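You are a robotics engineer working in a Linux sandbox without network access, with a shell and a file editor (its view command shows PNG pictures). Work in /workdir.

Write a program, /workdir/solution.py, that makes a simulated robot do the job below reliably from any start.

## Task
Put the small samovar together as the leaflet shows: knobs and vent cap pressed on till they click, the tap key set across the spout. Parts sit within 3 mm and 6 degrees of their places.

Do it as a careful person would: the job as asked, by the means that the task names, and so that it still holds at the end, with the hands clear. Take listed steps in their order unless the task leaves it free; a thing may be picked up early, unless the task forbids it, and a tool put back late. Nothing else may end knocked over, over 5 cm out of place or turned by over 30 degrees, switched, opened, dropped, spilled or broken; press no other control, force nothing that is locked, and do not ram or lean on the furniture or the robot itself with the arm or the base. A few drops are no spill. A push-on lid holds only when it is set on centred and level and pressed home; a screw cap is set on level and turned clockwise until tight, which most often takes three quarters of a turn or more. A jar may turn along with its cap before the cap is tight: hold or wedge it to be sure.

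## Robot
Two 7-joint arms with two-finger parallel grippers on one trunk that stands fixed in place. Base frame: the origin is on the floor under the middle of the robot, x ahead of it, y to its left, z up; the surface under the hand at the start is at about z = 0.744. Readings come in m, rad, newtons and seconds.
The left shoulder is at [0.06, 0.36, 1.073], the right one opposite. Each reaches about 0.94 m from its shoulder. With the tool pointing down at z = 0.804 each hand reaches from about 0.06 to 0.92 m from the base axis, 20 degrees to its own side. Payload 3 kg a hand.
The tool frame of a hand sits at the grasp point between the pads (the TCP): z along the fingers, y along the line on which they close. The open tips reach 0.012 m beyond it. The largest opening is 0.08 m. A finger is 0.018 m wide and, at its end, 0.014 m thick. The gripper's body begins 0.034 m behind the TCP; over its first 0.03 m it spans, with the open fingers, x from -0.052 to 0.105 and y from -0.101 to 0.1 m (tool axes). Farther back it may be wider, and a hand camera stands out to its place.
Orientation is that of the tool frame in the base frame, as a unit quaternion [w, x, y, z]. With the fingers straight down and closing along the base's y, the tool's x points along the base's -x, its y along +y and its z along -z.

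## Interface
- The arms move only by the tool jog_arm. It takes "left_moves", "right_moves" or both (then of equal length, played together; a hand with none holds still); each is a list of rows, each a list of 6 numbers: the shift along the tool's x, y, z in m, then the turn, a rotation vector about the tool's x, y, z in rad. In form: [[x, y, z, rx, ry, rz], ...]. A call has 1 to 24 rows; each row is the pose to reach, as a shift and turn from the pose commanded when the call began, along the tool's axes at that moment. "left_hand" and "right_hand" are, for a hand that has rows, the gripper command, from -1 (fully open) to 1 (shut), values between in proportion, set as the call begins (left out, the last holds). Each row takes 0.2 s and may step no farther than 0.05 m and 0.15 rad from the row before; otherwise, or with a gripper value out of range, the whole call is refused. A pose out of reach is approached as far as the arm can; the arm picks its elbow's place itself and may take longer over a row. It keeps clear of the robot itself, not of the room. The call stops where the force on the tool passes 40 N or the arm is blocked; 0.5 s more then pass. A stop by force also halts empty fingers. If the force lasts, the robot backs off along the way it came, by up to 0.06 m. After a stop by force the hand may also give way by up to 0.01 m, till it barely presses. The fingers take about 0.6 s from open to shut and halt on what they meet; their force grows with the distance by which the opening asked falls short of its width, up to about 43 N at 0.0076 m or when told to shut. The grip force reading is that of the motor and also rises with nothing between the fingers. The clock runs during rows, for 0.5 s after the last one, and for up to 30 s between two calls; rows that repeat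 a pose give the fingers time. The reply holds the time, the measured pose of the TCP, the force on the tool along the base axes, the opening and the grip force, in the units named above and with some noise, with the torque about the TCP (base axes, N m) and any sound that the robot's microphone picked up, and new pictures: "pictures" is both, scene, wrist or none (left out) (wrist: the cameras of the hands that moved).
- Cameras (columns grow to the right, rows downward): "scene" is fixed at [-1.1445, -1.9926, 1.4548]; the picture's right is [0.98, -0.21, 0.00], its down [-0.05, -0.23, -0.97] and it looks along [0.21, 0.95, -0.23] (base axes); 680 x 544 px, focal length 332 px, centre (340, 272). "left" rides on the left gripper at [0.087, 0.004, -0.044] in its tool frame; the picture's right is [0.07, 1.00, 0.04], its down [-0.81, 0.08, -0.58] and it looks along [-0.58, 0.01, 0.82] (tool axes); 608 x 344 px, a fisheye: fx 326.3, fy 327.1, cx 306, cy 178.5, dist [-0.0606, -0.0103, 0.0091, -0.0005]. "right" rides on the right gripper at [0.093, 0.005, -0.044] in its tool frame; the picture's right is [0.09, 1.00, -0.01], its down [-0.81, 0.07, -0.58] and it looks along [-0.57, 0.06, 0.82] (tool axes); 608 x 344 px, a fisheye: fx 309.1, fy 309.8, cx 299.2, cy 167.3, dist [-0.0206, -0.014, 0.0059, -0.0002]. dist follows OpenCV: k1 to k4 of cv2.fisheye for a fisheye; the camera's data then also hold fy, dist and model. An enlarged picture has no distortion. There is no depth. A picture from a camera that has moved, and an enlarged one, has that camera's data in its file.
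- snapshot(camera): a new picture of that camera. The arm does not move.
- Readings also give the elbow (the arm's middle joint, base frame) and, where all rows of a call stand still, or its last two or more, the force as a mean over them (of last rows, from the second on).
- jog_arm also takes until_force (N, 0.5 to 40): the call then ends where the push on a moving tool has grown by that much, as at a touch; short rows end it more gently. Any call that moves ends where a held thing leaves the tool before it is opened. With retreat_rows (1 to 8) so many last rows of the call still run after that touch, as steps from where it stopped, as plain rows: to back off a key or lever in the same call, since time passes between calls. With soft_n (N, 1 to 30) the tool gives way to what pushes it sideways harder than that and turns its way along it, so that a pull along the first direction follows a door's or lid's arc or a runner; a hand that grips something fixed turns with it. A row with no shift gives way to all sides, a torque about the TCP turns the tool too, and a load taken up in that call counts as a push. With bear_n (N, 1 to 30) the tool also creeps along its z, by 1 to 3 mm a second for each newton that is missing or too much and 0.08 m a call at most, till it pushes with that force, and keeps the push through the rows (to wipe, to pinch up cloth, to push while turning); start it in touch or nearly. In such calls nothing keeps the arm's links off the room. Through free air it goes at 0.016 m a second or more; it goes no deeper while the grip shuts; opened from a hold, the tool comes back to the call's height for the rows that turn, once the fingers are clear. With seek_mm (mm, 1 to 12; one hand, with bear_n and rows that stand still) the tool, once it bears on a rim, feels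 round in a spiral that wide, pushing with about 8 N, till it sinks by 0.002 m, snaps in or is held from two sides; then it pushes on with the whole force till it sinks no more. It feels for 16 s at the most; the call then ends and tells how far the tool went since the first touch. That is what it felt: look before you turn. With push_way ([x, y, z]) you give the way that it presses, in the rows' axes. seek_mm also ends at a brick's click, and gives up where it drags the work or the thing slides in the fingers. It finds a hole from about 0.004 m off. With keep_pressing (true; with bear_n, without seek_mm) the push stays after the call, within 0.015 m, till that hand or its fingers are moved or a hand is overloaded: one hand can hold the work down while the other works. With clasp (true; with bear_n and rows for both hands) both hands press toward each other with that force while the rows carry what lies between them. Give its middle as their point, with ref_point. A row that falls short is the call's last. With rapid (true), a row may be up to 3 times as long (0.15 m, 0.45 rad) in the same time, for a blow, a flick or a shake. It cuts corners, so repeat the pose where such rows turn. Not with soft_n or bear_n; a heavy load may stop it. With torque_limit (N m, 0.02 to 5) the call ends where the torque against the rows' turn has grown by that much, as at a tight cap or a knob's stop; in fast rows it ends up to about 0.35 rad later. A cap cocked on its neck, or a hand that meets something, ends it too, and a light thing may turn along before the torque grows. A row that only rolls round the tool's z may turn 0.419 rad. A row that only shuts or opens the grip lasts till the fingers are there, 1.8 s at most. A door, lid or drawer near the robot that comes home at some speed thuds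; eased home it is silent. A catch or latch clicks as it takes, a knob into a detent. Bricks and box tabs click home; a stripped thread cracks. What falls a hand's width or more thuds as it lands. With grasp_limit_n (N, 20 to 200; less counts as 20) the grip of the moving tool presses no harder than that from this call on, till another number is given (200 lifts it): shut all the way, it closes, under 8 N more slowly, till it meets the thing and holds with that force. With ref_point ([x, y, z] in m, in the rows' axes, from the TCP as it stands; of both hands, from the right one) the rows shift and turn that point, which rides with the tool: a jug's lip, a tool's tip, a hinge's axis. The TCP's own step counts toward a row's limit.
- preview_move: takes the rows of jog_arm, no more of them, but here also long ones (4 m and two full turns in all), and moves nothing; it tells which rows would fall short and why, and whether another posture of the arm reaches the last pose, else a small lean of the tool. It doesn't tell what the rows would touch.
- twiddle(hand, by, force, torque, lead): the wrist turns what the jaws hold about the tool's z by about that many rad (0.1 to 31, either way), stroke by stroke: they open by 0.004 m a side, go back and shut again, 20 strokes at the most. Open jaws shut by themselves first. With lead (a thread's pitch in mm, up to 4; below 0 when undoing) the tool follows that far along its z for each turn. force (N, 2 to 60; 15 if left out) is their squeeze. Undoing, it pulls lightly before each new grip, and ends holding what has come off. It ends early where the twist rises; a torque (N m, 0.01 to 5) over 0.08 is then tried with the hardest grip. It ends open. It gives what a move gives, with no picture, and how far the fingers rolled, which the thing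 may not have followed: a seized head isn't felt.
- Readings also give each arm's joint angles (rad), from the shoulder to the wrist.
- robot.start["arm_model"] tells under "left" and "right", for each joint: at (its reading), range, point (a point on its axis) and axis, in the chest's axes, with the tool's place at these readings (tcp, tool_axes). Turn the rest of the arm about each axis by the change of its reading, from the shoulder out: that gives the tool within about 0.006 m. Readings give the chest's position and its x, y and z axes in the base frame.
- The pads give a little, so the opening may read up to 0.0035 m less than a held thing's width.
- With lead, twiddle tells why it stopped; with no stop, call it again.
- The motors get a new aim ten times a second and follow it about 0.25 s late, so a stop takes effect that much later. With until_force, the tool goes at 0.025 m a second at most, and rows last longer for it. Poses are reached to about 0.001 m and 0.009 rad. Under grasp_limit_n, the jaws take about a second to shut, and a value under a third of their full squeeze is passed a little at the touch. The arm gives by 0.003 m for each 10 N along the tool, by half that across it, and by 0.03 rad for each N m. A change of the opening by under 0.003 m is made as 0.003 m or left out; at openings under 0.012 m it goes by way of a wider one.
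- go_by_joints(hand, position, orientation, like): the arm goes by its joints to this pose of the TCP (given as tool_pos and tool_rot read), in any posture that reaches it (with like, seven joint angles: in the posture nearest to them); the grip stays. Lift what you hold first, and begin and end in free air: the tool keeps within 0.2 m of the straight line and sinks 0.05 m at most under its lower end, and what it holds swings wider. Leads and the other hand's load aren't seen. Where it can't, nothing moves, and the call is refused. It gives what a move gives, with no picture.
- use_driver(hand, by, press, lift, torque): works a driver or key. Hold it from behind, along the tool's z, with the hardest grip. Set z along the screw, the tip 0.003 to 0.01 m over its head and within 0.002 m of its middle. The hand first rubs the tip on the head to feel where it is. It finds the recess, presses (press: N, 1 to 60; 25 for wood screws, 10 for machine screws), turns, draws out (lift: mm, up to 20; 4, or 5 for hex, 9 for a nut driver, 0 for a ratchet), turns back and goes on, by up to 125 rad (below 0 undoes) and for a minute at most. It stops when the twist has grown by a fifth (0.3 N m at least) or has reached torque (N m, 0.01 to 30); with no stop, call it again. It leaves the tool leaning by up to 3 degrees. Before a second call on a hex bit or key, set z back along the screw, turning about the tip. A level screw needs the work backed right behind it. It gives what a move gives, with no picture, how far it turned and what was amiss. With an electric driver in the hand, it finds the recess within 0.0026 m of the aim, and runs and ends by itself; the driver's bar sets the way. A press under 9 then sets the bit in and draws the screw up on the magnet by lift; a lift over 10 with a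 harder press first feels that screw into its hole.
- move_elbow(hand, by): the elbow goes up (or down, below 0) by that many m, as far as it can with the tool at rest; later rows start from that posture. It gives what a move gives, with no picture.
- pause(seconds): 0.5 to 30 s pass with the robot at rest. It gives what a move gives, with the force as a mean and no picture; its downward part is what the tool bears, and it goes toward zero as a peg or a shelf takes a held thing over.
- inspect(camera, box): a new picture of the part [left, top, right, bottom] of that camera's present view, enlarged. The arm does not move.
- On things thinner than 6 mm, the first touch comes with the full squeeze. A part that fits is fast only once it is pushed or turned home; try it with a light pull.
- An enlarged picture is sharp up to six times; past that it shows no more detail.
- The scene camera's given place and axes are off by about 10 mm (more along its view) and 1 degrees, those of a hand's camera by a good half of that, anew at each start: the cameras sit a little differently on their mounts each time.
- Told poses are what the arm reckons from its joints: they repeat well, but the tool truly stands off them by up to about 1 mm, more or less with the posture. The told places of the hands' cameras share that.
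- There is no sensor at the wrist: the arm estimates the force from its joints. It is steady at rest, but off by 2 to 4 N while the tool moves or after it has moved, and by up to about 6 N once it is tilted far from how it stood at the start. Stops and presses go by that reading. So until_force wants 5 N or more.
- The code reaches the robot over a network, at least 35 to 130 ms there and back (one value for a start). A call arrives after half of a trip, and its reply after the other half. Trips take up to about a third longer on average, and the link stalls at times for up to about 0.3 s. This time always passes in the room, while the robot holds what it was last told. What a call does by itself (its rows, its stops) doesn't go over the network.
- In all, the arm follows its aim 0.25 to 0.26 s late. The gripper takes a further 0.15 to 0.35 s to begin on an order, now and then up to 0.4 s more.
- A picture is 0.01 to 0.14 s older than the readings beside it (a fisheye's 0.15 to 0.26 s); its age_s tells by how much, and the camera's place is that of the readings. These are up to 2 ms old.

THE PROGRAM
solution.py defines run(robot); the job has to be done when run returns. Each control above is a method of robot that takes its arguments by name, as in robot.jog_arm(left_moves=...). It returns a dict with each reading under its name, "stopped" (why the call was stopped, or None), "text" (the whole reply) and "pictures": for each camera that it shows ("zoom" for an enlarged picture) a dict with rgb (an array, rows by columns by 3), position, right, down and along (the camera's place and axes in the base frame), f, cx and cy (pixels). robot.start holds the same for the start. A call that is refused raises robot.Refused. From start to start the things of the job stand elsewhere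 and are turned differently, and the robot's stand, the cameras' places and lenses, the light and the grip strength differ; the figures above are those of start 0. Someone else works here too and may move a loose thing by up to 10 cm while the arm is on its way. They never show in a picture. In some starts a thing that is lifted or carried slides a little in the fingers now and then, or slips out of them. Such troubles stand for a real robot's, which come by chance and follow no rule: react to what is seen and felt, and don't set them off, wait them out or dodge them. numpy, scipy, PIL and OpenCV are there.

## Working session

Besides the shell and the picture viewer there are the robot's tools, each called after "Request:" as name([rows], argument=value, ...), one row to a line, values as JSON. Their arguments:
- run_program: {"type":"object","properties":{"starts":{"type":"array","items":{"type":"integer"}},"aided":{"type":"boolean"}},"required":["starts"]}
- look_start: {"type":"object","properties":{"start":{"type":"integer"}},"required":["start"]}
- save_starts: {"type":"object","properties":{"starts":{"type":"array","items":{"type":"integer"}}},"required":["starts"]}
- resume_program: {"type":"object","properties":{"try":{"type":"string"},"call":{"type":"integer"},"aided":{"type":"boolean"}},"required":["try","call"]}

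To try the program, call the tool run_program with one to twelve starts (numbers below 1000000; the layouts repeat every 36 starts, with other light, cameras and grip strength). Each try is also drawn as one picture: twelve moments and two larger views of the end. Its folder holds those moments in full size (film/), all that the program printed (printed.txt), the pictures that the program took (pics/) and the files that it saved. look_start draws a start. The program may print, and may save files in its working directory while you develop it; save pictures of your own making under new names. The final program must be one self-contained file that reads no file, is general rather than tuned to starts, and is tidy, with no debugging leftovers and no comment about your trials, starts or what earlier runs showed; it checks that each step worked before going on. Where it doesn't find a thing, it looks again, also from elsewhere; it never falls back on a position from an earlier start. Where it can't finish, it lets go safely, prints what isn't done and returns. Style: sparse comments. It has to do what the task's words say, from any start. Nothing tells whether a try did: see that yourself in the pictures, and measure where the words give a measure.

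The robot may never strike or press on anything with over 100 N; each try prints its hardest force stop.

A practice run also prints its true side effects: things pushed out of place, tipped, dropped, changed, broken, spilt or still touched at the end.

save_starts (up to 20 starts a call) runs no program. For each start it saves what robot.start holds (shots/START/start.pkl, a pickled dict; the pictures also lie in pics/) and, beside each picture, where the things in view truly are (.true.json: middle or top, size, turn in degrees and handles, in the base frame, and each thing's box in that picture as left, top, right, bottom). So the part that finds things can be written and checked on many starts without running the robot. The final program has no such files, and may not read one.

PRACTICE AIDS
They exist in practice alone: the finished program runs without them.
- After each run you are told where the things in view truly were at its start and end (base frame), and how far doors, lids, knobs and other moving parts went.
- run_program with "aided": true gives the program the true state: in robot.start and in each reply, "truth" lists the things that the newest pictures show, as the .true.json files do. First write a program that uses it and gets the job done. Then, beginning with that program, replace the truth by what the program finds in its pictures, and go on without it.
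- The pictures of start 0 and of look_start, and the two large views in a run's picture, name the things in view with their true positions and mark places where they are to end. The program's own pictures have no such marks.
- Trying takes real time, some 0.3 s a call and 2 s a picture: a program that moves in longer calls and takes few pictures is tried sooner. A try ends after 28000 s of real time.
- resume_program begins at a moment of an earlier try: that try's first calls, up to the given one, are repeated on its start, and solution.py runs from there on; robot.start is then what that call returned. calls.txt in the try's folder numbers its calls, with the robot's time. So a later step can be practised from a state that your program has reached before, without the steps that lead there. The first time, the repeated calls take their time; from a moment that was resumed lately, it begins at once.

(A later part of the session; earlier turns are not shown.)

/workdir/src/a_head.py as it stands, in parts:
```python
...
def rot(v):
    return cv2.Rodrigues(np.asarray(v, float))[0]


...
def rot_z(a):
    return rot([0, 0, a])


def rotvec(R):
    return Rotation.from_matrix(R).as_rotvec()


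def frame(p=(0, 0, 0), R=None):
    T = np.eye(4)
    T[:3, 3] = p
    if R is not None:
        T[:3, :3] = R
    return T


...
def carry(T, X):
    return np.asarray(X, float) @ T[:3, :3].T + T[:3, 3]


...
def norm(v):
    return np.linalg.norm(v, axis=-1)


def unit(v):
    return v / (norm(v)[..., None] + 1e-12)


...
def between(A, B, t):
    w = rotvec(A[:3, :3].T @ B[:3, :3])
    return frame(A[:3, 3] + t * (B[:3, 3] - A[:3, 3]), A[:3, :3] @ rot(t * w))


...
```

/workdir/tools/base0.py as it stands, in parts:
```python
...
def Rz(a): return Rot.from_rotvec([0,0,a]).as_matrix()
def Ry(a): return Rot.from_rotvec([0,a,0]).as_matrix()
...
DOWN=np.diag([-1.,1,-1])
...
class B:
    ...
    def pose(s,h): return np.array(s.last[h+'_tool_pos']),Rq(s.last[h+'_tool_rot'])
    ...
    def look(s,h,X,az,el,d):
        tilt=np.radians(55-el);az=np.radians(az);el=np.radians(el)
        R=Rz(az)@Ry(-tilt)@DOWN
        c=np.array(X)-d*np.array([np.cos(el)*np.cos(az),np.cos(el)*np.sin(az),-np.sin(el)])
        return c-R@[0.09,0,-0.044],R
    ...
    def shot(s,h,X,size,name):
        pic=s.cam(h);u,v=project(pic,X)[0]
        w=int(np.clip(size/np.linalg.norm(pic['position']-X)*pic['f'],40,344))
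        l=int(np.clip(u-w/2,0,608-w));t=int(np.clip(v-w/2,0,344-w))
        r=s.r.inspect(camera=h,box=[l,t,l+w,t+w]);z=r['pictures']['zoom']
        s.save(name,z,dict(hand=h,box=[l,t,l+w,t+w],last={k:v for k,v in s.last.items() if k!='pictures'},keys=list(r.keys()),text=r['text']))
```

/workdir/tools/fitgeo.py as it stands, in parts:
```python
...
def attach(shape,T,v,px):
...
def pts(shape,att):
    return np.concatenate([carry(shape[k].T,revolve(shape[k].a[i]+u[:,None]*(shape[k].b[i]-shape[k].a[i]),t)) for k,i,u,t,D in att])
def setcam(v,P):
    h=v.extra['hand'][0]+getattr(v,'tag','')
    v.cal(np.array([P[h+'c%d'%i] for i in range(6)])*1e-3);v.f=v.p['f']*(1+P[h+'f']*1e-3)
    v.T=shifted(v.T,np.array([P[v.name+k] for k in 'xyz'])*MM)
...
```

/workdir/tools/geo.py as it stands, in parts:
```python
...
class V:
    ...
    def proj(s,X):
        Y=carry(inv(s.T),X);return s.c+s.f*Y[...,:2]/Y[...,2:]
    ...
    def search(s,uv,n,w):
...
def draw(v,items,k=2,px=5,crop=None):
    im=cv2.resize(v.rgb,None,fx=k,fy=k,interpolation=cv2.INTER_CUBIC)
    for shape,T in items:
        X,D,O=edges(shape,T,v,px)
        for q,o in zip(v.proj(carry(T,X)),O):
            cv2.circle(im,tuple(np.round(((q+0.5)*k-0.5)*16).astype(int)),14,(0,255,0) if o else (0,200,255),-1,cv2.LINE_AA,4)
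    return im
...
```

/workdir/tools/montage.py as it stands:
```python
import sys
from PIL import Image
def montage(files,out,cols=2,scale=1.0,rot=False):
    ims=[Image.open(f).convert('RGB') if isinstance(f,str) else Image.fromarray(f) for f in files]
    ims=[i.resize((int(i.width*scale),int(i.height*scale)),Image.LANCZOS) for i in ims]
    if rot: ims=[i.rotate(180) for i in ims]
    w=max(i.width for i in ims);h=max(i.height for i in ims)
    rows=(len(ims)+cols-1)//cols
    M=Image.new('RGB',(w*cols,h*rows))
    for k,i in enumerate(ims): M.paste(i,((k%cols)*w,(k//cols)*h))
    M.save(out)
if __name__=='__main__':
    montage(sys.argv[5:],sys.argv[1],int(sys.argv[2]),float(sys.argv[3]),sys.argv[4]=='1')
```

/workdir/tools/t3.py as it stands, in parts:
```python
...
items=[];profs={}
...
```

View /workdir/view/m1.png

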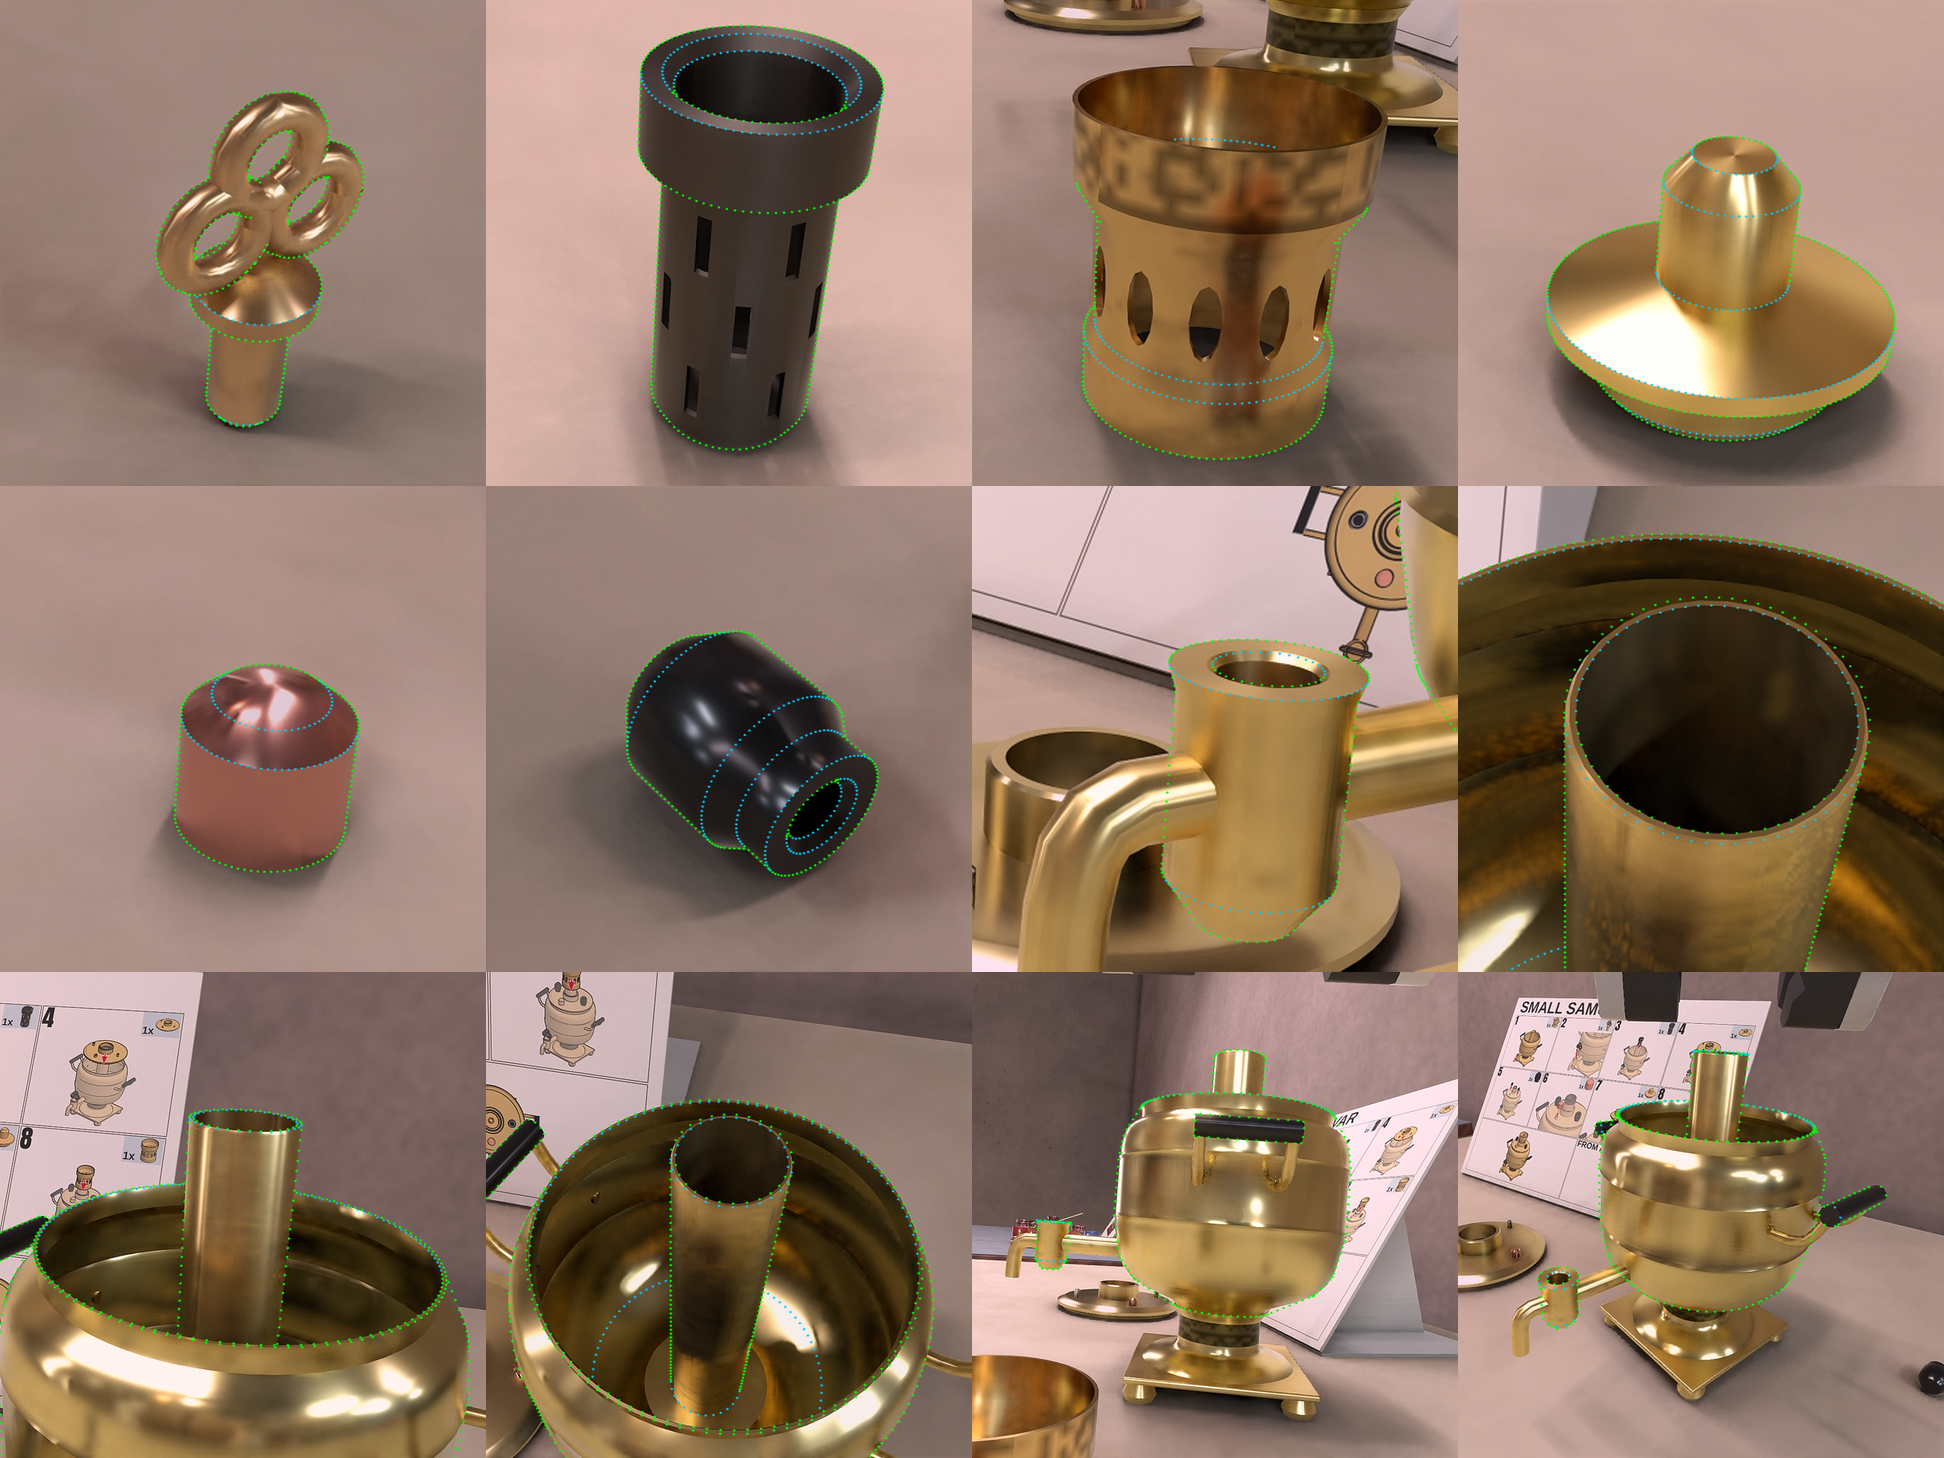

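```bash
cd /workdir; cat > tools/exp.py <<'E'
class X(B):
    log=[]
    def move(s,h,p,R=None,**kw):
        a={k:v for k,v in s.last.items() if k.startswith(h)}
        r=B.move(s,h,p,R,**kw)
        s.log.append((h,a,{k:v for k,v in r.items() if k.startswith(h)},np.array(p),R))
        pickle.dump(s.log,open('log.pkl','wb'))
        s.say(h,np.array(p));return r
    def say(s,h,p=None,tag=''):
        r=s.last;std=set(s.r.start)|{'truth'}
        ex=[l for l in r['text'].split('\n') if not l.startswith(('left_','right_','chest','time_s')) and 'allow a turn' not in l]
        print(tag,r['time_s'],h[0],r[h+'_tool_pos'],'err',None if p is None else ((np.array(r[h+'_tool_pos'])-p)*1000).round(1),'F',r[h+'_force'],'w',r[h+'_grip_width'],r[h+'_gripper_force'],ex)
    def grip(s,h,w,**kw):
        s.last=s.r.jog_arm(**{h+'_moves':[[0]*6],h+'_hand':1-w/0.04},**kw);s.say(h,tag='grip')
    def go(s,h,p,R,z=1.06):
        q,_=s.pose(h)
        if q[2]<z-0.01:s.move(h,[q[0],q[1],z])
        s.move(h,[p[0],p[1],z],R);s.move(h,p,R)
    def truth(s,name,near=None):
        T=[t for t in s.r.snapshot(camera='scene')['truth'] if name in t['name']]
        if near is not None:T.sort(key=lambda t:np.linalg.norm(np.array(t['centre'][:2])-near))
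        print(T[:1]);return T[0] if T else None
def TR(az,t): return Rz(np.radians(az))@Ry(-np.radians(t))@DOWN
A=np.array;U=A([0,0,1.]);Z=0.7439;C=A([0.7647,-0.2472,Z]);hd=np.radians(155);S=A([np.cos(hd),np.sin(hd),0])
E
cat tools/base0.py tools/exp.py > solution.py; cat >> solution.py <<'E'
def run(robot):
    b=X(robot);h='right'
    b.move('left',[0.45,0.3,1.1],DOWN)
    SH=A([0.55,-0.12,1.08])
    b.move('left',*b.look('left',SH,-70,-12,0.3))
    def job(n,p,R,w,q,Q,lift,show=True):
        print('==',n)
        b.grip(h,w);b.go(h,p+0.06*U,R);b.move(h,p,R,step=0.015);b.move(h,p,R)
        b.grip(h,0);b.move(h,p+0.06*U,R,step=0.015)
        b.shot(h,b.pose(h)[0]-0.015*U,0.09,n+'_held')
        if show:
            b.go(h,SH,TR(20,20) ,z=1.08);b.shot('left',SH-0.01*U,0.08 if n!='lid' else 0.15,n+'_show')
        b.go(h,q+lift*U,Q,z=1.07);b.shot(h,b.pose(h)[0]-0.04*U,0.13,n+'_hover')
        b.move(h,q+lift*U,Q)
        b.move(h,q-0.004*U,Q,step=0.004,until_force=7)
        b.shot(h,b.pose(h)[0]-0.02*U,0.11,n+'_set')
        b.grip(h,b.last[h+'_grip_width']+0.012);b.move(h,q+0.05*U,Q,step=0.015);b.truth(n)
    job('key',A([0.7957,-0.4967,Z+0.037]),TR(37,20),0.05,C+0.1152*S+(0.0741+0.037)*U,TR(-25,20),0.03)
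    t=b.truth('basket');job('basket',A([*t['centre'][:2],Z+0.058]),TR(30,20),0.05,C+(0.2128-0.0487+0.058)*U,TR(10,20),0.058)
    t=b.truth('lid ring');L=A([*t['centre'][:2],Z])
    for i,(az,el) in enumerate([(20,15),(20,35),(0,55),(60,55),(-30,45)]):
        b.go(h,*b.look(h,L+0.014*U,az,el,0.2),z=1.0 if i==0 else 0.93);b.shot(h,L+0.014*U,0.16,f'lid{i}');b.shot(h,L+[-0.02,-0.02,0.018],0.07,f'lidb{i}')
    t=b.truth('lid ring');L=A([*t['centre'][:2],Z])
    # vent heading is yaw-90
    az=t['yaw']-90+65
    job('lid',L+0.029*U,TR(az,15),0.06,C+(0.170+0.029)*U,TR(155+65-360,15),0.062)
E
sed -i 's/az=t\[.yaw.\]-90+65/az=t["yaw"]-90+180/; s/TR(az,15),0.06,C+(0.170+0.029)\*U,TR(155+65-360,15)/TR(az,0),0.06,C+(0.170+0.029)*U,TR(-25,0)/' solution.py
```

```text
(no output)
```

Request:
run_program(starts=[0], aided=true)

```text
start 0: the program ran to its end; ended at 114 s after 90 calls; force stops 11, the hardest at 118 N; side effects: none; picture: runs/006_start0/film.png
truly, at the start (base frame, m): trefoil tap key middle [0.796, -0.496, 0.771], turned -53.0 degrees; charcoal basket middle [0.571, -0.002, 0.774], turned -59.0 degrees; samovar lid ring middle [0.765, -0.013, 0.758], turned 3.0 degrees; chimney damper middle [0.543, -0.197, 0.756], turned 40.0 degrees; pierced crown middle [0.612, -0.411, 0.774], turned -124.0 degrees; black lid knob middle [0.547, -0.253, 0.752], turned -168.0 degrees; black lid knob middle [0.789, -0.421, 0.752], turned 161.0 degrees; copper vent cap middle [0.498, -0.344, 0.751], turned 36.0 degrees; samovar body middle [0.732, -0.232, 0.85], turned -115.0 degrees; small samovar leaflet middle [0.997, -0.013, 0.873], turned -96.0 degrees
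truly, at the end (base frame, m): trefoil tap key middle [0.65, -0.138, 0.752], turned 35.0 degrees; charcoal basket middle [0.576, 0.06, 0.774], turned -44.0 degrees; samovar lid ring middle [0.784, -0.009, 0.758], turned 4.0 degrees; chimney damper middle [0.543, -0.197, 0.756], turned 40.0 degrees; pierced crown middle [0.612, -0.411, 0.774], turned -124.0 degrees; black lid knob middle [0.547, -0.253, 0.752], turned -168.0 degrees; black lid knob middle [0.789, -0.421, 0.752], turned 161.0 degrees; copper vent cap middle [0.498, -0.344, 0.751], turned 36.0 degrees; samovar body middle [0.664, -0.038, 0.852], turned -82.0 degrees; small samovar leaflet middle [0.997, -0.013, 0.873], turned -96.0 degrees
 pose is now the measured one']
stopped stopped in row 2 (right hand): the force on the tool passed its limit at 54 N (the readings are from after the stop); the commanded pose is now the measured one
 94.4 r [0.7746, -0.008, 0.9469] err [ -4.4   2.  174. ] F [-4.3, -1.3, 7.3] w 0.061 2.0 ['stops so far: 10, the hardest at 118 N', 'stopped in row 2 (right hand): the force on the tool passed its limit at 54 N (the readings are from after the stop); the commanded pose is now the measured one']
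grip 95.9 r [0.7745, -0.0074, 0.9487] err None F [-3.4, 0.9, 9.0] w 0.0 33.3 ['stops so far: 10, the hardest at 118 N']
stopped stopped in row 3 (right hand): the force on the tool passed its limit at 54 N (the readings are from after the stop); the commanded pose is now the measured one
 97.1 r [0.778, -0.0056, 0.944] err [ -1.    4.4 111.1] F [3.6, 1.1, -0.5] w 0.0077 4.2 ['stops so far: 11, the hardest at 118 N', 'stopped in row 3 (right hand): the force on the tool passed its limit at 54 N (the readings are from after the stop); the commanded pose is now the measured one']
 98.7 r [0.7756, -0.0064, 1.0156] err [ -2.4  -0.8 -64.4] F [1.6, 1.7, -0.8] w 0.0 0.0 ['right hand out of reach, approached as far as the arm can: row 3 (row 3: the arm is stretched; short by 0.034 m and 0.0 rad)', 'stops so far: 11, the hardest at 118 N']
 101.7 r [0.5502, -0.1198, 1.0795] err [ 0.2  0.2 -0.5] F [3.5, 0.7, 0.8] w 0.0 0.1 ['stops so far: 11, the hardest at 118 N']
 102.6 r [0.55, -0.1199, 1.0795] err [ 0.   0.1 -0.5] F [4.2, 0.1, 1.4] w 0.0 0.0 ['stops so far: 11, the hardest at 118 N']
 105.0 r [0.7646, -0.2479, 1.071] err [-0.1 -0.7  1. ] F [2.0, -0.5, 1.3] w 0.0 0.0 ['stops so far: 11, the hardest at 118 N']
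 106.0 r [0.7644, -0.2466, 1.0044] err [-0.3  0.6 -0.5] F [3.2, 0.7, 0.6] w 0.0 0.1 ['stops so far: 11, the hardest at 118 N']
 107.2 r [0.765, -0.2468, 1.0048] err [ 0.3  0.4 -0.1] F [3.2, 0.5, 0.6] w 0.0 0.0 ['stops so far: 11, the hardest at 118 N']
 111.3 r [0.7647, -0.2475, 0.9387] err [ 0.  -0.3 -0.2] F [3.3, -0.8, 0.1] w 0.0 0.1 ['stops so far: 11, the hardest at 118 N']
grip 112.8 r [0.7647, -0.2475, 0.9388] err None F [3.2, -0.7, 0.2] w 0.012 0.0 ['stops so far: 11, the hardest at 118 N']
 114.3 r [0.7644, -0.2478, 0.9926] err [-0.3 -0.6 -0.3] F [2.7, -0.8, 0.5] w 0.012 0.1 ['stops so far: 11, the hardest at 118 N']
[{'name': 'samovar lid ring', 'centre': [0.784, -0.009, 0.758], 'size': [0.129, 0.129, 0.028], 'yaw': 4.0, 'tilt': 0, 'foot_top_z': [0.744, 0.772]}]
```

```bash
cd /workdir; R=runs/006_start0; cut -c1-230 $R/printed.txt | head -42; python3 tools/montage.py view/m1.png 4 0.6 1 $R/{key,basket,lid}_{held,show,hover,set}.png
```

```text
 2.4 l [0.4499, 0.3, 1.0991] err [-0.1  0.  -0.9] F [0.0, -0.8, 0.7] w 0.0799 0.0 []
 5.4 l [0.4757, 0.0845, 1.0832] err [ 0.2 -0.1 -0.1] F [-2.3, 0.5, 1.2] w 0.0799 0.1 []
== key
grip 6.7 r [0.3946, -0.3558, 1.1573] err None F [1.1, -1.5, 0.7] w 0.0499 0.0 []
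 9.5 r [0.7957, -0.4967, 1.0609] err [0.  0.  0.9] F [0.6, 1.2, 0.7] w 0.0499 0.0 []
 11.5 r [0.7961, -0.4974, 0.8386] err [ 0.4 -0.7 -2.3] F [1.5, 0.9, -1.7] w 0.0499 0.0 []
 13.0 r [0.7963, -0.496, 0.7823] err [0.6 0.7 1.4] F [3.9, -0.5, 0.5] w 0.0499 0.0 []
 13.8 r [0.7951, -0.4971, 0.7805] err [-0.6 -0.4 -0.4] F [2.4, -0.6, 0.2] w 0.0499 0.1 []
grip 15.1 r [0.7953, -0.4969, 0.7806] err None F [2.5, -0.6, -0.1] w 0.0307 43.2 []
 16.7 r [0.7955, -0.4962, 0.8406] err [-0.2  0.5 -0.3] F [2.3, -0.5, -1.2] w 0.0307 42.9 []
 18.9 r [0.7954, -0.4973, 1.0795] err [-0.1 -1.1 -0.5] F [1.5, 1.6, -0.7] w 0.0307 43.1 []
 21.9 r [0.5505, -0.1196, 1.0802] err [0.5 0.4 0.2] F [1.9, 1.4, 0.1] w 0.0307 42.9 []
 22.8 r [0.5503, -0.1199, 1.08] err [0.3 0.1 0. ] F [2.4, 1.6, 0.1] w 0.0307 42.9 []
 24.9 r [0.6599, -0.1987, 1.0706] err [-0.4 -0.2  0.6] F [3.0, 1.1, -0.5] w 0.0307 43.2 []
 26.6 r [0.6598, -0.1973, 0.8847] err [-0.5  1.2 -0.3] F [2.9, -0.1, 0.3] w 0.0307 42.7 []
 27.8 r [0.6608, -0.1988, 0.884] err [ 0.5 -0.3 -1. ] F [3.4, 1.0, 0.4] w 0.0307 42.6 []
stopped stopped in row 4 (right hand): the force on the tool changed by as much as was asked; the commanded pose now lies on the row's line, as far along as the tool got
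 29.3 r [0.661, -0.1988, 0.8775] err [ 0.7 -0.3 26.5] F [3.9, 0.7, 0.9] w 0.0307 43.3 ["stopped in row 4 (right hand): the force on the tool changed by as much as was asked; the commanded pose now lies on the row's line, as far al
grip 31.0 r [0.661, -0.1988, 0.8775] err None F [4.0, 0.8, 0.9] w 0.0427 0.0 ['heard: thud']
 32.0 r [0.6602, -0.1988, 0.9049] err [-0.1 -0.3 -0.1] F [3.1, 1.1, -0.5] w 0.0427 0.0 []
[{'name': 'trefoil tap key', 'centre': [0.65, -0.138, 0.752], 'size': [0.032, 0.018, 0.054], 'yaw': 35.0, 'tilt': 99, 'foot_top_z': [0.735, 0.769]}]
[{'name': 'charcoal basket', 'centre': [0.571, -0.002, 0.774], 'size': [0.033, 0.033, 0.061], 'yaw': -59.0, 'tilt': 0, 'foot_top_z': [0.744, 0.804]}]
== basket
grip 33.4 r [0.6603, -0.1987, 0.9048] err None F [3.1, 0.9, -0.1] w 0.0497 0.1 []
 34.8 r [0.6605, -0.1993, 1.0601] err [ 0.2 -0.6  0.1] F [2.0, 0.8, -2.2] w 0.0497 0.0 []
 36.8 r [0.5705, -0.0017, 1.0603] err [-0.5  0.3  0.3] F [4.0, 1.3, 0.7] w 0.0497 0.0 []
 38.5 r [0.5713, -0.0018, 0.8623] err [0.3 0.2 0.4] F [1.9, 0.1, -0.5] w 0.0497 0.1 []
 40.1 r [0.5705, -0.0027, 0.8012] err [-0.5 -0.7 -0.7] F [2.3, 0.2, 1.0] w 0.0497 0.0 []
 41.0 r [0.5705, -0.0014, 0.8021] err [-0.5  0.6  0.2] F [2.8, 0.0, -0.2] w 0.0497 0.0 []
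grip 42.6 r [0.5706, -0.0014, 0.8021] err None F [2.7, -0.2, 0.0] w 0.0 33.0 []
 44.1 r [0.5717, -0.0024, 0.8616] err [ 0.7 -0.4 -0.3] F [1.1, 1.8, -1.2] w 0.0 32.7 []
 46.2 r [0.5705, -0.0025, 1.08] err [-1.2 -0.1  0. ] F [4.5, -0.1, -0.7] w 0.0 33.1 []
 47.5 r [0.5503, -0.1199, 1.0801] err [0.3 0.1 0.1] F [2.5, 2.0, -1.5] w 0.0 33.7 []
 48.3 r [0.5503, -0.1201, 1.0798] err [ 0.3 -0.1 -0.2] F [2.1, -0.2, -1.6] w 0.0 33.3 []
 50.7 r [0.7644, -0.2476, 1.0709] err [-0.3 -0.4  0.9] F [1.8, 0.3, -0.3] w 0.0 33.1 []
 51.7 r [0.7644, -0.2475, 1.0238] err [-0.3 -0.3 -0.2] F [2.1, 1.2, 0.4] w 0.0 33.4 []
 52.9 r [0.7645, -0.2475, 1.0236] err [-0.2 -0.3 -0.4] F [2.5, 1.3, 0.4] w 0.0 33.7 []
stopped stopped in row 16 (right hand): the force on the tool changed by as much as was asked; the commanded pose now lies on the row's line, as far along as the tool got
 57.0 r [0.7652, -0.2467, 0.9682] err [0.5 0.5 6.2] F [3.1, 1.5, 2.0] w 0.0 33.2 ["stopped in row 16 (right hand): the force on the tool changed by as much as was asked; the commanded pose now lies on the row's line, as far along 
grip 62.9 r [0.7652, -0.2467, 0.9682] err None F [3.1, 1.7, 1.0] w 0.0 0.0 []
 64.4 r [0.7653, -0.2474, 1.0108] err [ 0.6 -0.2 -5.2] F [2.7, 0.3, -14.7] w 0.0 0.1 []
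[{'name': 'charcoal basket', 'centre': [0.576, 0.06, 0.774], 'size': [0.033, 0.033, 0.061], 'yaw': -44.0, 'tilt': 0, 'foot_top_z': [0.744, 0.804]}]
```

View /workdir/view/m1.png

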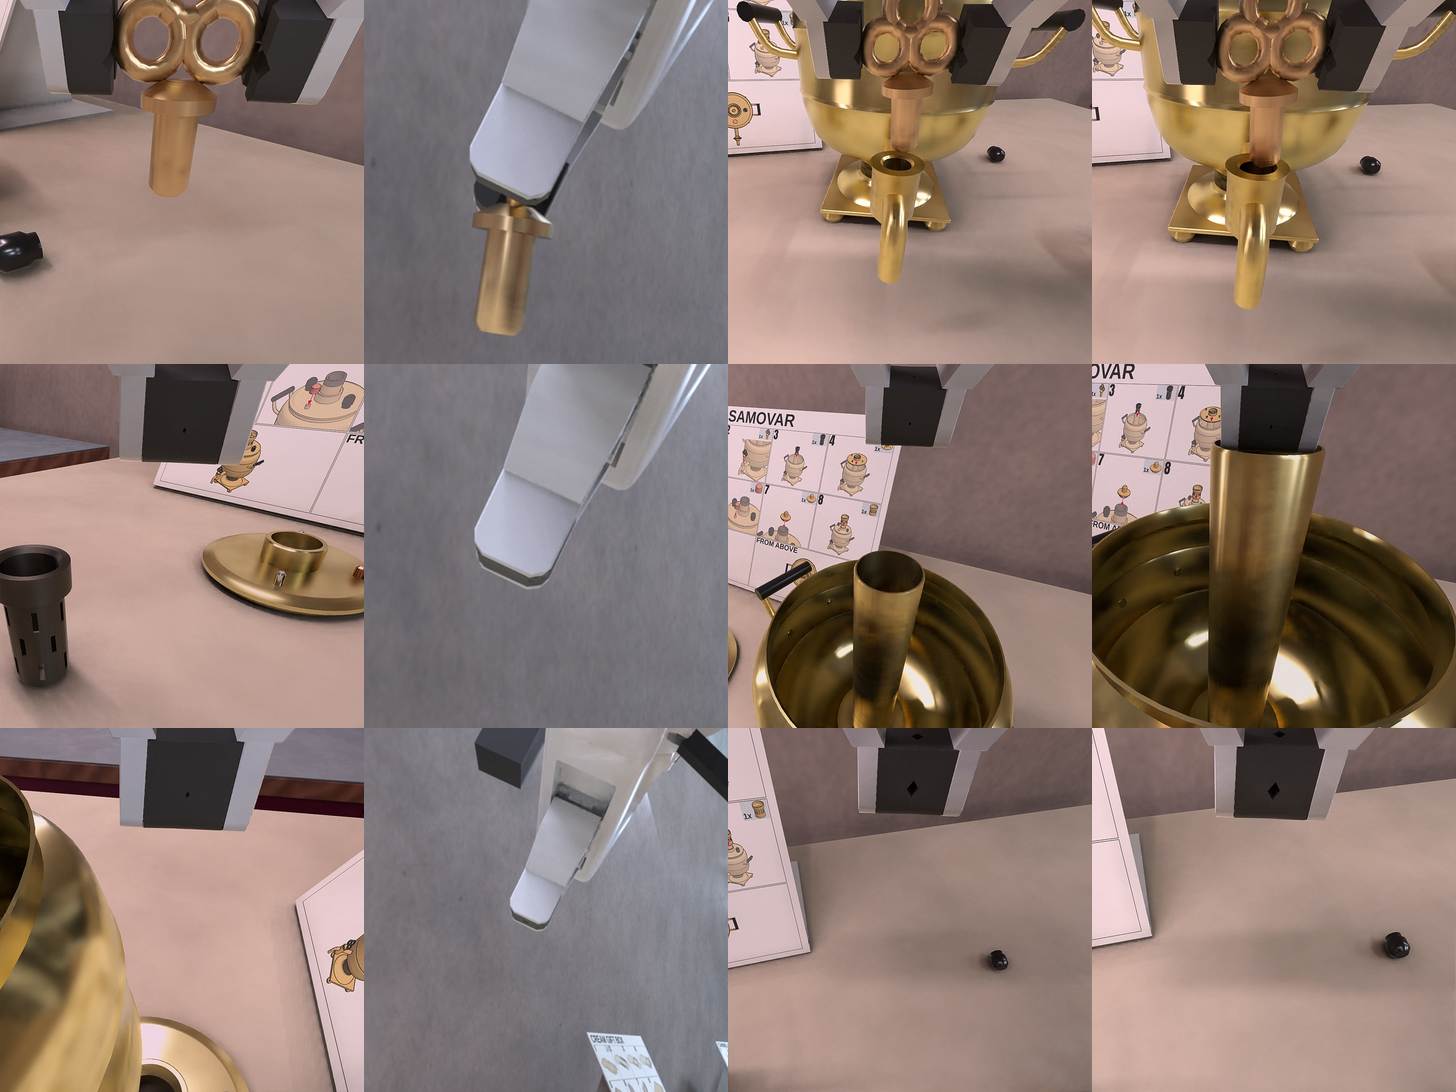

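```bash
cd /workdir/tools; cat > t4.py <<'E'
from t3 import *
P=pickle.load(open('P0.pkl','rb'));R='/workdir/runs/006_start0/'
def posefit(sh,T,v,ws,sig=(3,3,3,100,100,100)):
    x=np.zeros(6);sig=np.array(sig)*1e-3
    f=lambda x:T@frame(x[:3],rot(x[3:]))
    for w in ws:
        att=attach(sh,f(x),v,5);X=pts(sh,att);D=np.concatenate([a[4] for a in att])
        uv=v.proj(carry(f(x),X));tg=unit(v.proj(carry(f(x),X+D*1e-4))-uv);n=np.c_[-tg[:,1],tg[:,0]]
        r,s=v.search(uv,n,w);wt=(s>5)/(1+(r/max(0.5,w/3))**2)**2/max(1.5,w/5)**2
        J=np.array([((v.proj(carry(f(x+1e-5*e),X))-uv)*n).sum(1)/1e-5 for e in np.eye(6)]).T
        x+=np.linalg.solve(J.T@(J*wt[:,None])+np.diag(sig**-2),J.T@(wt*r)-x/sig**2)
    return f(x),(np.abs(r)<1).mean()
if __name__=='__main__':
  ims=[]
  for n in['held','hover','set']:
    v=V(R+f'key_{n}.pkl')
    for k in 'xyz':P[v.name+k]=0
    setcam(v,P);L=v.extra['last'];q=L['right_tool_rot'];Tt=frame(L['right_tool_pos'],Rotation.from_quat(q[1:]+q[:1]).as_matrix())
    if n=='held':H=inv(Tt)@frame(Tt[:3,3]-0.037*UP,rot_z(-53*DEG))
    T,s=posefit(items[0][0](P),Tt@H,v,[20,15,10,6,4,3,2]);H=inv(Tt)@T
    print(n,s,T[:3,3],T[:3,2],carry(H,[0,0,0.035]))
    Tb=items[-1][1](P);print(carry(Tb,[P['b.tap']*MM,0,0.0954]))
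    ims.append(draw(v,[(items[0][0](P),T)]+([(items[-1][0](P)[1:2],Tb)] if n!='held' else []),1,4))
  montage(ims,'../view/m1.png',3,1,True)
E
python3 t4.py
```

```text
held 0.8796296296296297 [ 0.7961 -0.4958  0.8039] [-0.0002  0.0009  1.    ] [-0.0001 -0.      0.0018]
[ 0.6603 -0.1985  0.8393]
hover 0.6311475409836066 [ 0.658  -0.1991  0.8478] [0.0969 0.0208 0.9951] [-0.001  -0.0003  0.0026]
[ 0.6603 -0.1985  0.8393]
set 0.602112676056338 [ 0.6588 -0.2007  0.8404] [ 0.1867 -0.016   0.9823] [-0.0037 -0.0004  0.0042]
[ 0.6603 -0.1985  0.8393]
```

View /workdir/view/m1.png

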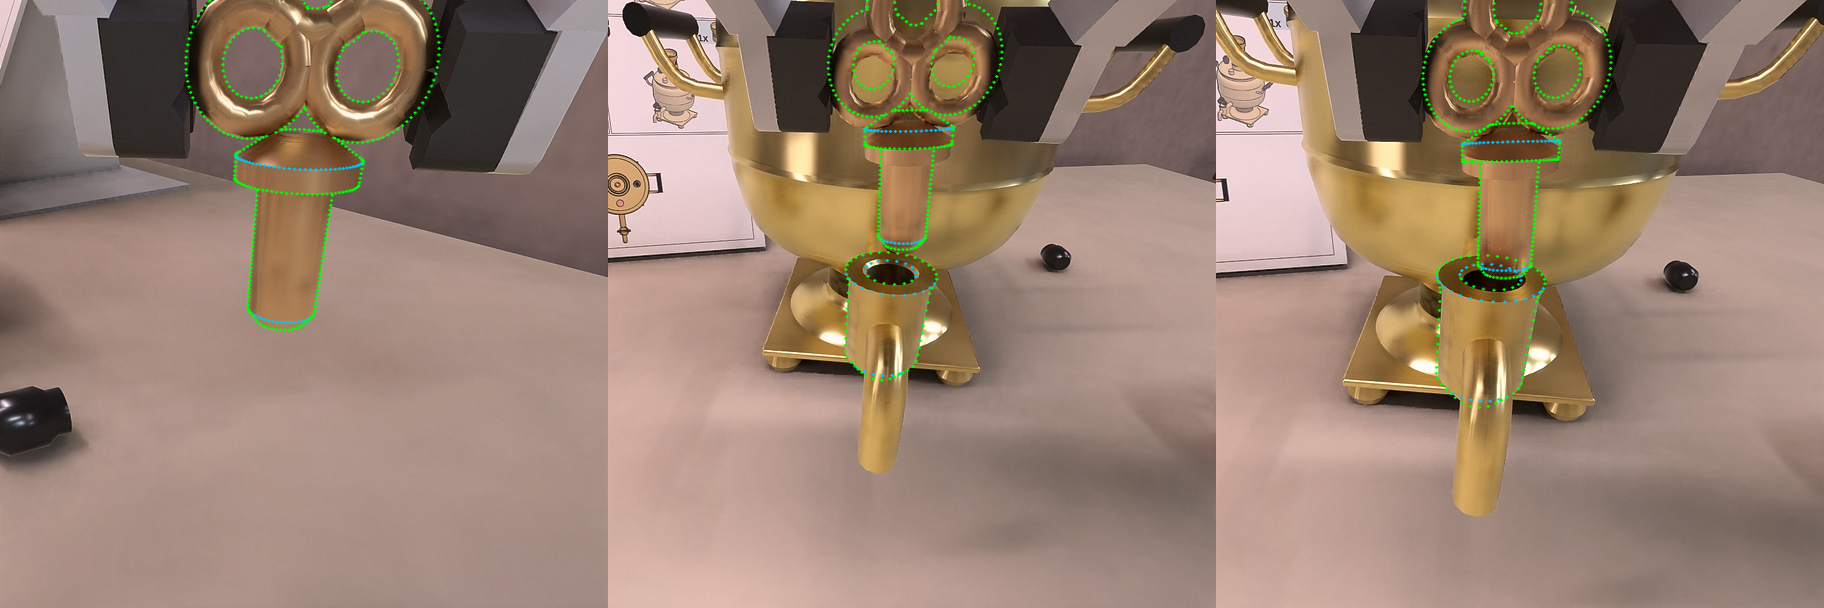

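```bash
cd /workdir/tools; cat > t5.py <<'E'
from geo import *
st=pickle.load(open('../shots/0/start.pkl','rb'));log=pickle.load(open('../runs/006_start0/log.pkl','rb'))
def fk(m,q):
    T=np.eye(4);P=[];A=[]
    for p,a,q0,qi in zip(m['point'],m['axis'],m['at'],q):
        p=np.array(p)+[0,0,1.073];a=unit(np.array(a));P.append(carry(T,p));A.append(T[:3,:3]@a)
        R=rot(a*(qi-q0));T=T@frame(p-R@p,R)
    T=T@frame(np.array(m['tcp'])+[0,0,1.073],np.array(m['tool_axes']).T)
    P=np.array(P);A=np.array(A)
    return T,np.r_[np.cross(A,T[:3,3]-P).T,A.T]
if __name__=='__main__':
  for h,a,b,p,R in log[:34]:
    m=st['arm_model'][h];q=np.array(a[h+'_joint angles']);q1=np.array(b[h+'_joint angles'])
    T0,_=fk(m,q);T1,J=fk(m,q1);qs=q.copy()
    for t in np.linspace(0,1,40):
      for _ in range(2):
        G=between(T0,T1,t);T,J=fk(m,q);q=q+np.linalg.pinv(J)@np.r_[G[:3,3]-T[:3,3],rotvec(G[:3,:3]@T[:3,:3].T)]
    n=np.linalg.svd(J)[2][-1];n*=np.sign(n[2])
    print(h[0],q1.round(2),'null err %.3f moved %.2f'%((q1-q)@n,norm(q1-qs)),((T1[:3,3]-b[h+'_tool_pos'])*1e3).round(1))
E
python3 t5.py
```

```text
l [ 0.26 -0.5  -0.1   2.49 -0.05  1.14  0.19] null err 0.021 moved 1.39 [-0.3 -0.   0.2]
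l [ 1.78 -0.98 -1.25  2.76  0.38 -0.15 -1.36] null err 0.038 moved 2.86 [ 0.6 -0.1  0. ]
r [-0.06  0.54 -0.23  1.41  0.46  1.02 -1.09] null err 0.017 moved 2.11 [ 0.3 -1.1 -0.5]
r [-0.1   0.82 -0.13  1.51  0.61  0.65 -1.29] null err -0.004 moved 0.55 [-0.  -0.3  0.6]
r [-0.13  0.94 -0.1   1.46  0.62  0.59 -1.32] null err 0.012 moved 0.15 [ 0.  -0.6 -0.1]
r [-0.13  0.94 -0.1   1.46  0.62  0.59 -1.31] null err 0.002 moved 0.01 [ 0.1 -0.1  0.2]
r [-0.11  0.82 -0.12  1.51  0.58  0.66 -1.27] null err 0.014 moved 0.16 [ 0.  -0.2  0.1]
r [-0.07  0.53 -0.22  1.38  0.44  1.07 -1.08] null err -0.003 moved 0.58 [-0.3  0.1  0.3]
r [ 0.36 -0.16  0.1   2.34 -0.04  0.61  0.15] null err 0.032 moved 1.91 [-0.3  0.1  0.1]
r [ 0.37 -0.16  0.09  2.35 -0.03  0.6   0.14] null err -0.002 moved 0.02 [-0.1  0.5  0.9]
r [ 0.24  0.11  0.07  2.01 -0.35  0.8   0.97] null err 0.011 moved 1.02 [-0.3  0.2 -0.3]
r [ 0.33  0.4  -0.06  2.12 -0.53  0.4   1.18] null err -0.081 moved 0.60 [0.4 0.2 0.4]
r [ 0.33  0.4  -0.06  2.12 -0.53  0.4   1.18] null err 0.002 moved 0.01 [0.1 0.5 0.6]
r [ 0.33  0.42 -0.07  2.11 -0.54  0.39  1.18] null err -0.003 moved 0.02 [-0.5 -0.6 -0. ]
r [ 0.32  0.36 -0.05  2.12 -0.51  0.44  1.16] null err -0.002 moved 0.09 [-0.   0.6  0.4]
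r [ 0.29  0.12  0.01  2.03 -0.34  0.77  0.96] null err 0.000 moved 0.50 [ 0.2 -0.6  1.1]
r [ 0.4   0.09  0.22  2.1  -0.09  0.6   0.15] null err 0.005 moved 0.89 [ 0.5 -0.4 -0.7]
r [ 0.49  0.45  0.09  2.17 -0.31  0.17  0.34] null err 0.009 moved 0.66 [-0.4  0.8 -0.1]
r [ 0.56  0.6   0.01  2.14 -0.35  0.06  0.39] null err -0.004 moved 0.22 [0.2 0.5 0. ]
r [ 0.56  0.6   0.01  2.13 -0.35  0.06  0.39] null err 0.001 moved 0.01 [-0.   0.3  0.2]
r [ 0.48  0.46  0.1   2.17 -0.3   0.19  0.33] null err -0.003 moved 0.23 [-0.4  0.2 -0.5]
r [ 0.38  0.07  0.24  2.07 -0.08  0.67  0.14] null err 0.010 moved 0.72 [-0.4 -0.1 -0.1]
r [ 0.3  -0.17  0.16  2.35 -0.01  0.6   0.12] null err 0.002 moved 0.39 [-0.2 -0.2  0.4]
r [ 0.3  -0.16  0.16  2.34 -0.03  0.62  0.13] null err -0.001 moved 0.04 [ 0.1 -0.1  0.1]
r [ 0.13  0.34  0.03  1.73  0.    0.73 -0.02] null err 0.008 moved 0.83 [-0.  -0.4 -0.5]
r [ 0.14  0.39  0.02  1.78 -0.01  0.63 -0.01] null err 0.002 moved 0.12 [ 0.3 -0.1  0.5]
r [ 0.14  0.39  0.02  1.78 -0.01  0.63 -0.01] null err 0.000 moved 0.00 [ 0.2 -0.1  0.7]
r [ 0.13  0.46  0.03  1.82 -0.01  0.51 -0.01] null err 0.002 moved 0.14 [-0.  -0.5 -0.2]
r [ 0.13  0.4   0.03  1.78 -0.    0.61 -0.01] null err 0.001 moved 0.12 [-0.3  0.6  1. ]
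r [ 0.62  0.34 -0.19  2.09 -0.36  0.03  0.48] null err 0.024 moved 1.04 [-0.6  0.6  0.2]
r [ 0.67  0.4  -0.25  2.1  -0.38 -0.09  0.52] null err 0.004 moved 0.16 [-0.3  0.7  0. ]
r [ 0.4   0.4   0.05  1.99 -0.28  0.18  0.36] null err 0.030 moved 0.53 [-0.4 -0.1 -0. ]
r [ 0.39  0.41  0.07  1.97 -0.26  0.21  0.33] null err -0.002 moved 0.06 [-0.1  0.1  0.1]
r [ 0.39  0.5   0.1   1.72 -0.15  0.58  0.37] null err -0.007 moved 0.47 [-0.2 -0.3  1.1]
```

```bash
cd /workdir; cat tools/base0.py tools/exp.py > solution.py; cat >> solution.py <<'E'
def run(robot):
    b=X(robot);h='right'
    b.move('right',[0.6,-0.3,1.05],DOWN)
    cmd=A([0.6,-0.3,1.05])
    for d in [(0,0,0),(0,0,0),(.3,0,0),(.3,0,0),(.3,0,0),(-.3,0,0),(-.3,0,0),(0,0,1),(0,0,1),(0,0,5),(0,0,5),(0,0,0),(0,0,-10),(0,0,10)]:
        d=A(d)*1e-3;cmd=cmd+DOWN@d
        b.last=robot.jog_arm(right_moves=[[*d,0,0,0]]);e=(b.pose(h)[0]-cmd)*1e3;q=b.last['right_tool_rot']
        b.last=robot.pause(seconds=0.6);print(d*1e3,e.round(1),((b.pose(h)[0]-cmd)*1e3).round(1),q,b.last['right_force'])
    b.move('left',[0.45,0.3,1.1],DOWN)
    b.move('right',*b.look('right',[0.35,0.3,1.25],95,-8,0.65));b.shot(h,A([0.35,0.3,1.25]),0.7,'arm0')
    b.move('right',*b.look('right',[0.35,0.3,1.25],125,-15,0.55));b.shot(h,A([0.35,0.3,1.25]),0.7,'arm1')
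    b.move('right',[0.6,-0.3,1.1],DOWN)
    L=A([*b.truth('lid ring')['centre'][:2],Z])
    for i,(az,el) in enumerate([(20,15),(20,35),(0,55),(60,55),(-10,40)]):
        b.go(h,*b.look(h,L+0.014*U,az,el,0.22),z=1.05 if i==0 else 0.93);L=A([*b.truth('lid ring')['centre'][:2],Z])
        b.shot(h,L+0.014*U,0.17,f'lid{i}');b.shot(h,L+[-0.02,-0.02,0.018],0.08,f'lidb{i}')
    SH=A([0.55,-0.12,1.08])
    def job(n,z,R,w,q,Q,lift,near=None,show=TR(20,20),f=7):
        print('==',n)
        b.grip(h,w);p=A([*b.truth(n,near)['centre'][:2],Z+z]);b.go(h,p+0.04*U,R)
        p2=A([*b.truth(n,near)['centre'][:2],Z+z])
        if np.linalg.norm(p-p2)>0.003:p=p2;b.go(h,p+0.04*U,R)
        b.move(h,p,R,step=0.015);b.move(h,p,R)
        b.grip(h,0);b.move(h,p+0.06*U,R,step=0.015)
        assert b.last['right_grip_width']>0.005
        b.shot(h,b.pose(h)[0]-0.01*U,0.09,n+'_held')
        b.go(h,SH,show,z=1.08)
        if n=='lid ring':b.move('left',*b.look('left',SH,-70,-22,0.28))
        b.shot('left',SH-0.01*U,0.06 if n!='lid ring' else 0.16,n+'_show')
        b.go(h,q+lift*U,Q,z=1.07);b.shot(h,b.pose(h)[0]-0.02*U,0.13,n+'_hover')
        b.move(h,q+lift*U,Q)
        b.move(h,q-0.01*U,Q,step=0.003,until_force=f)
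        b.shot(h,b.pose(h)[0]-0.01*U,0.09,n+'_set')
        if n!='lid ring':
            b.last=robot.jog_arm(right_moves=[[0]*6]*10,bear_n=25,push_way=list(Q.T@-U));b.say(h,tag='bear')
        b.grip(h,b.last[h+'_grip_width']+0.008);b.move(h,q+0.06*U,Q,step=0.015);b.truth(n,C[:2])
    job('lid ring',0.03,TR(20,15),0.06,C+(0.170+0.03)*U,TR(20,15),0.055)
    v=np.radians(3-90);V=A([np.cos(v),np.sin(v),0]);K=A([V[1],-V[0],0])
    for i,(az,el) in enumerate([(20,15),(0,55),(80,45),(-40,40)]):
        b.move(h,*b.look(h,C+0.19*U,az,el,0.22));b.shot(h,C+0.185*U,0.17,f'top{i}');b.shot(h,C+[-0.02,-0.02,0.19],0.08,f'topb{i}')
E
```

```text
(no output)
```

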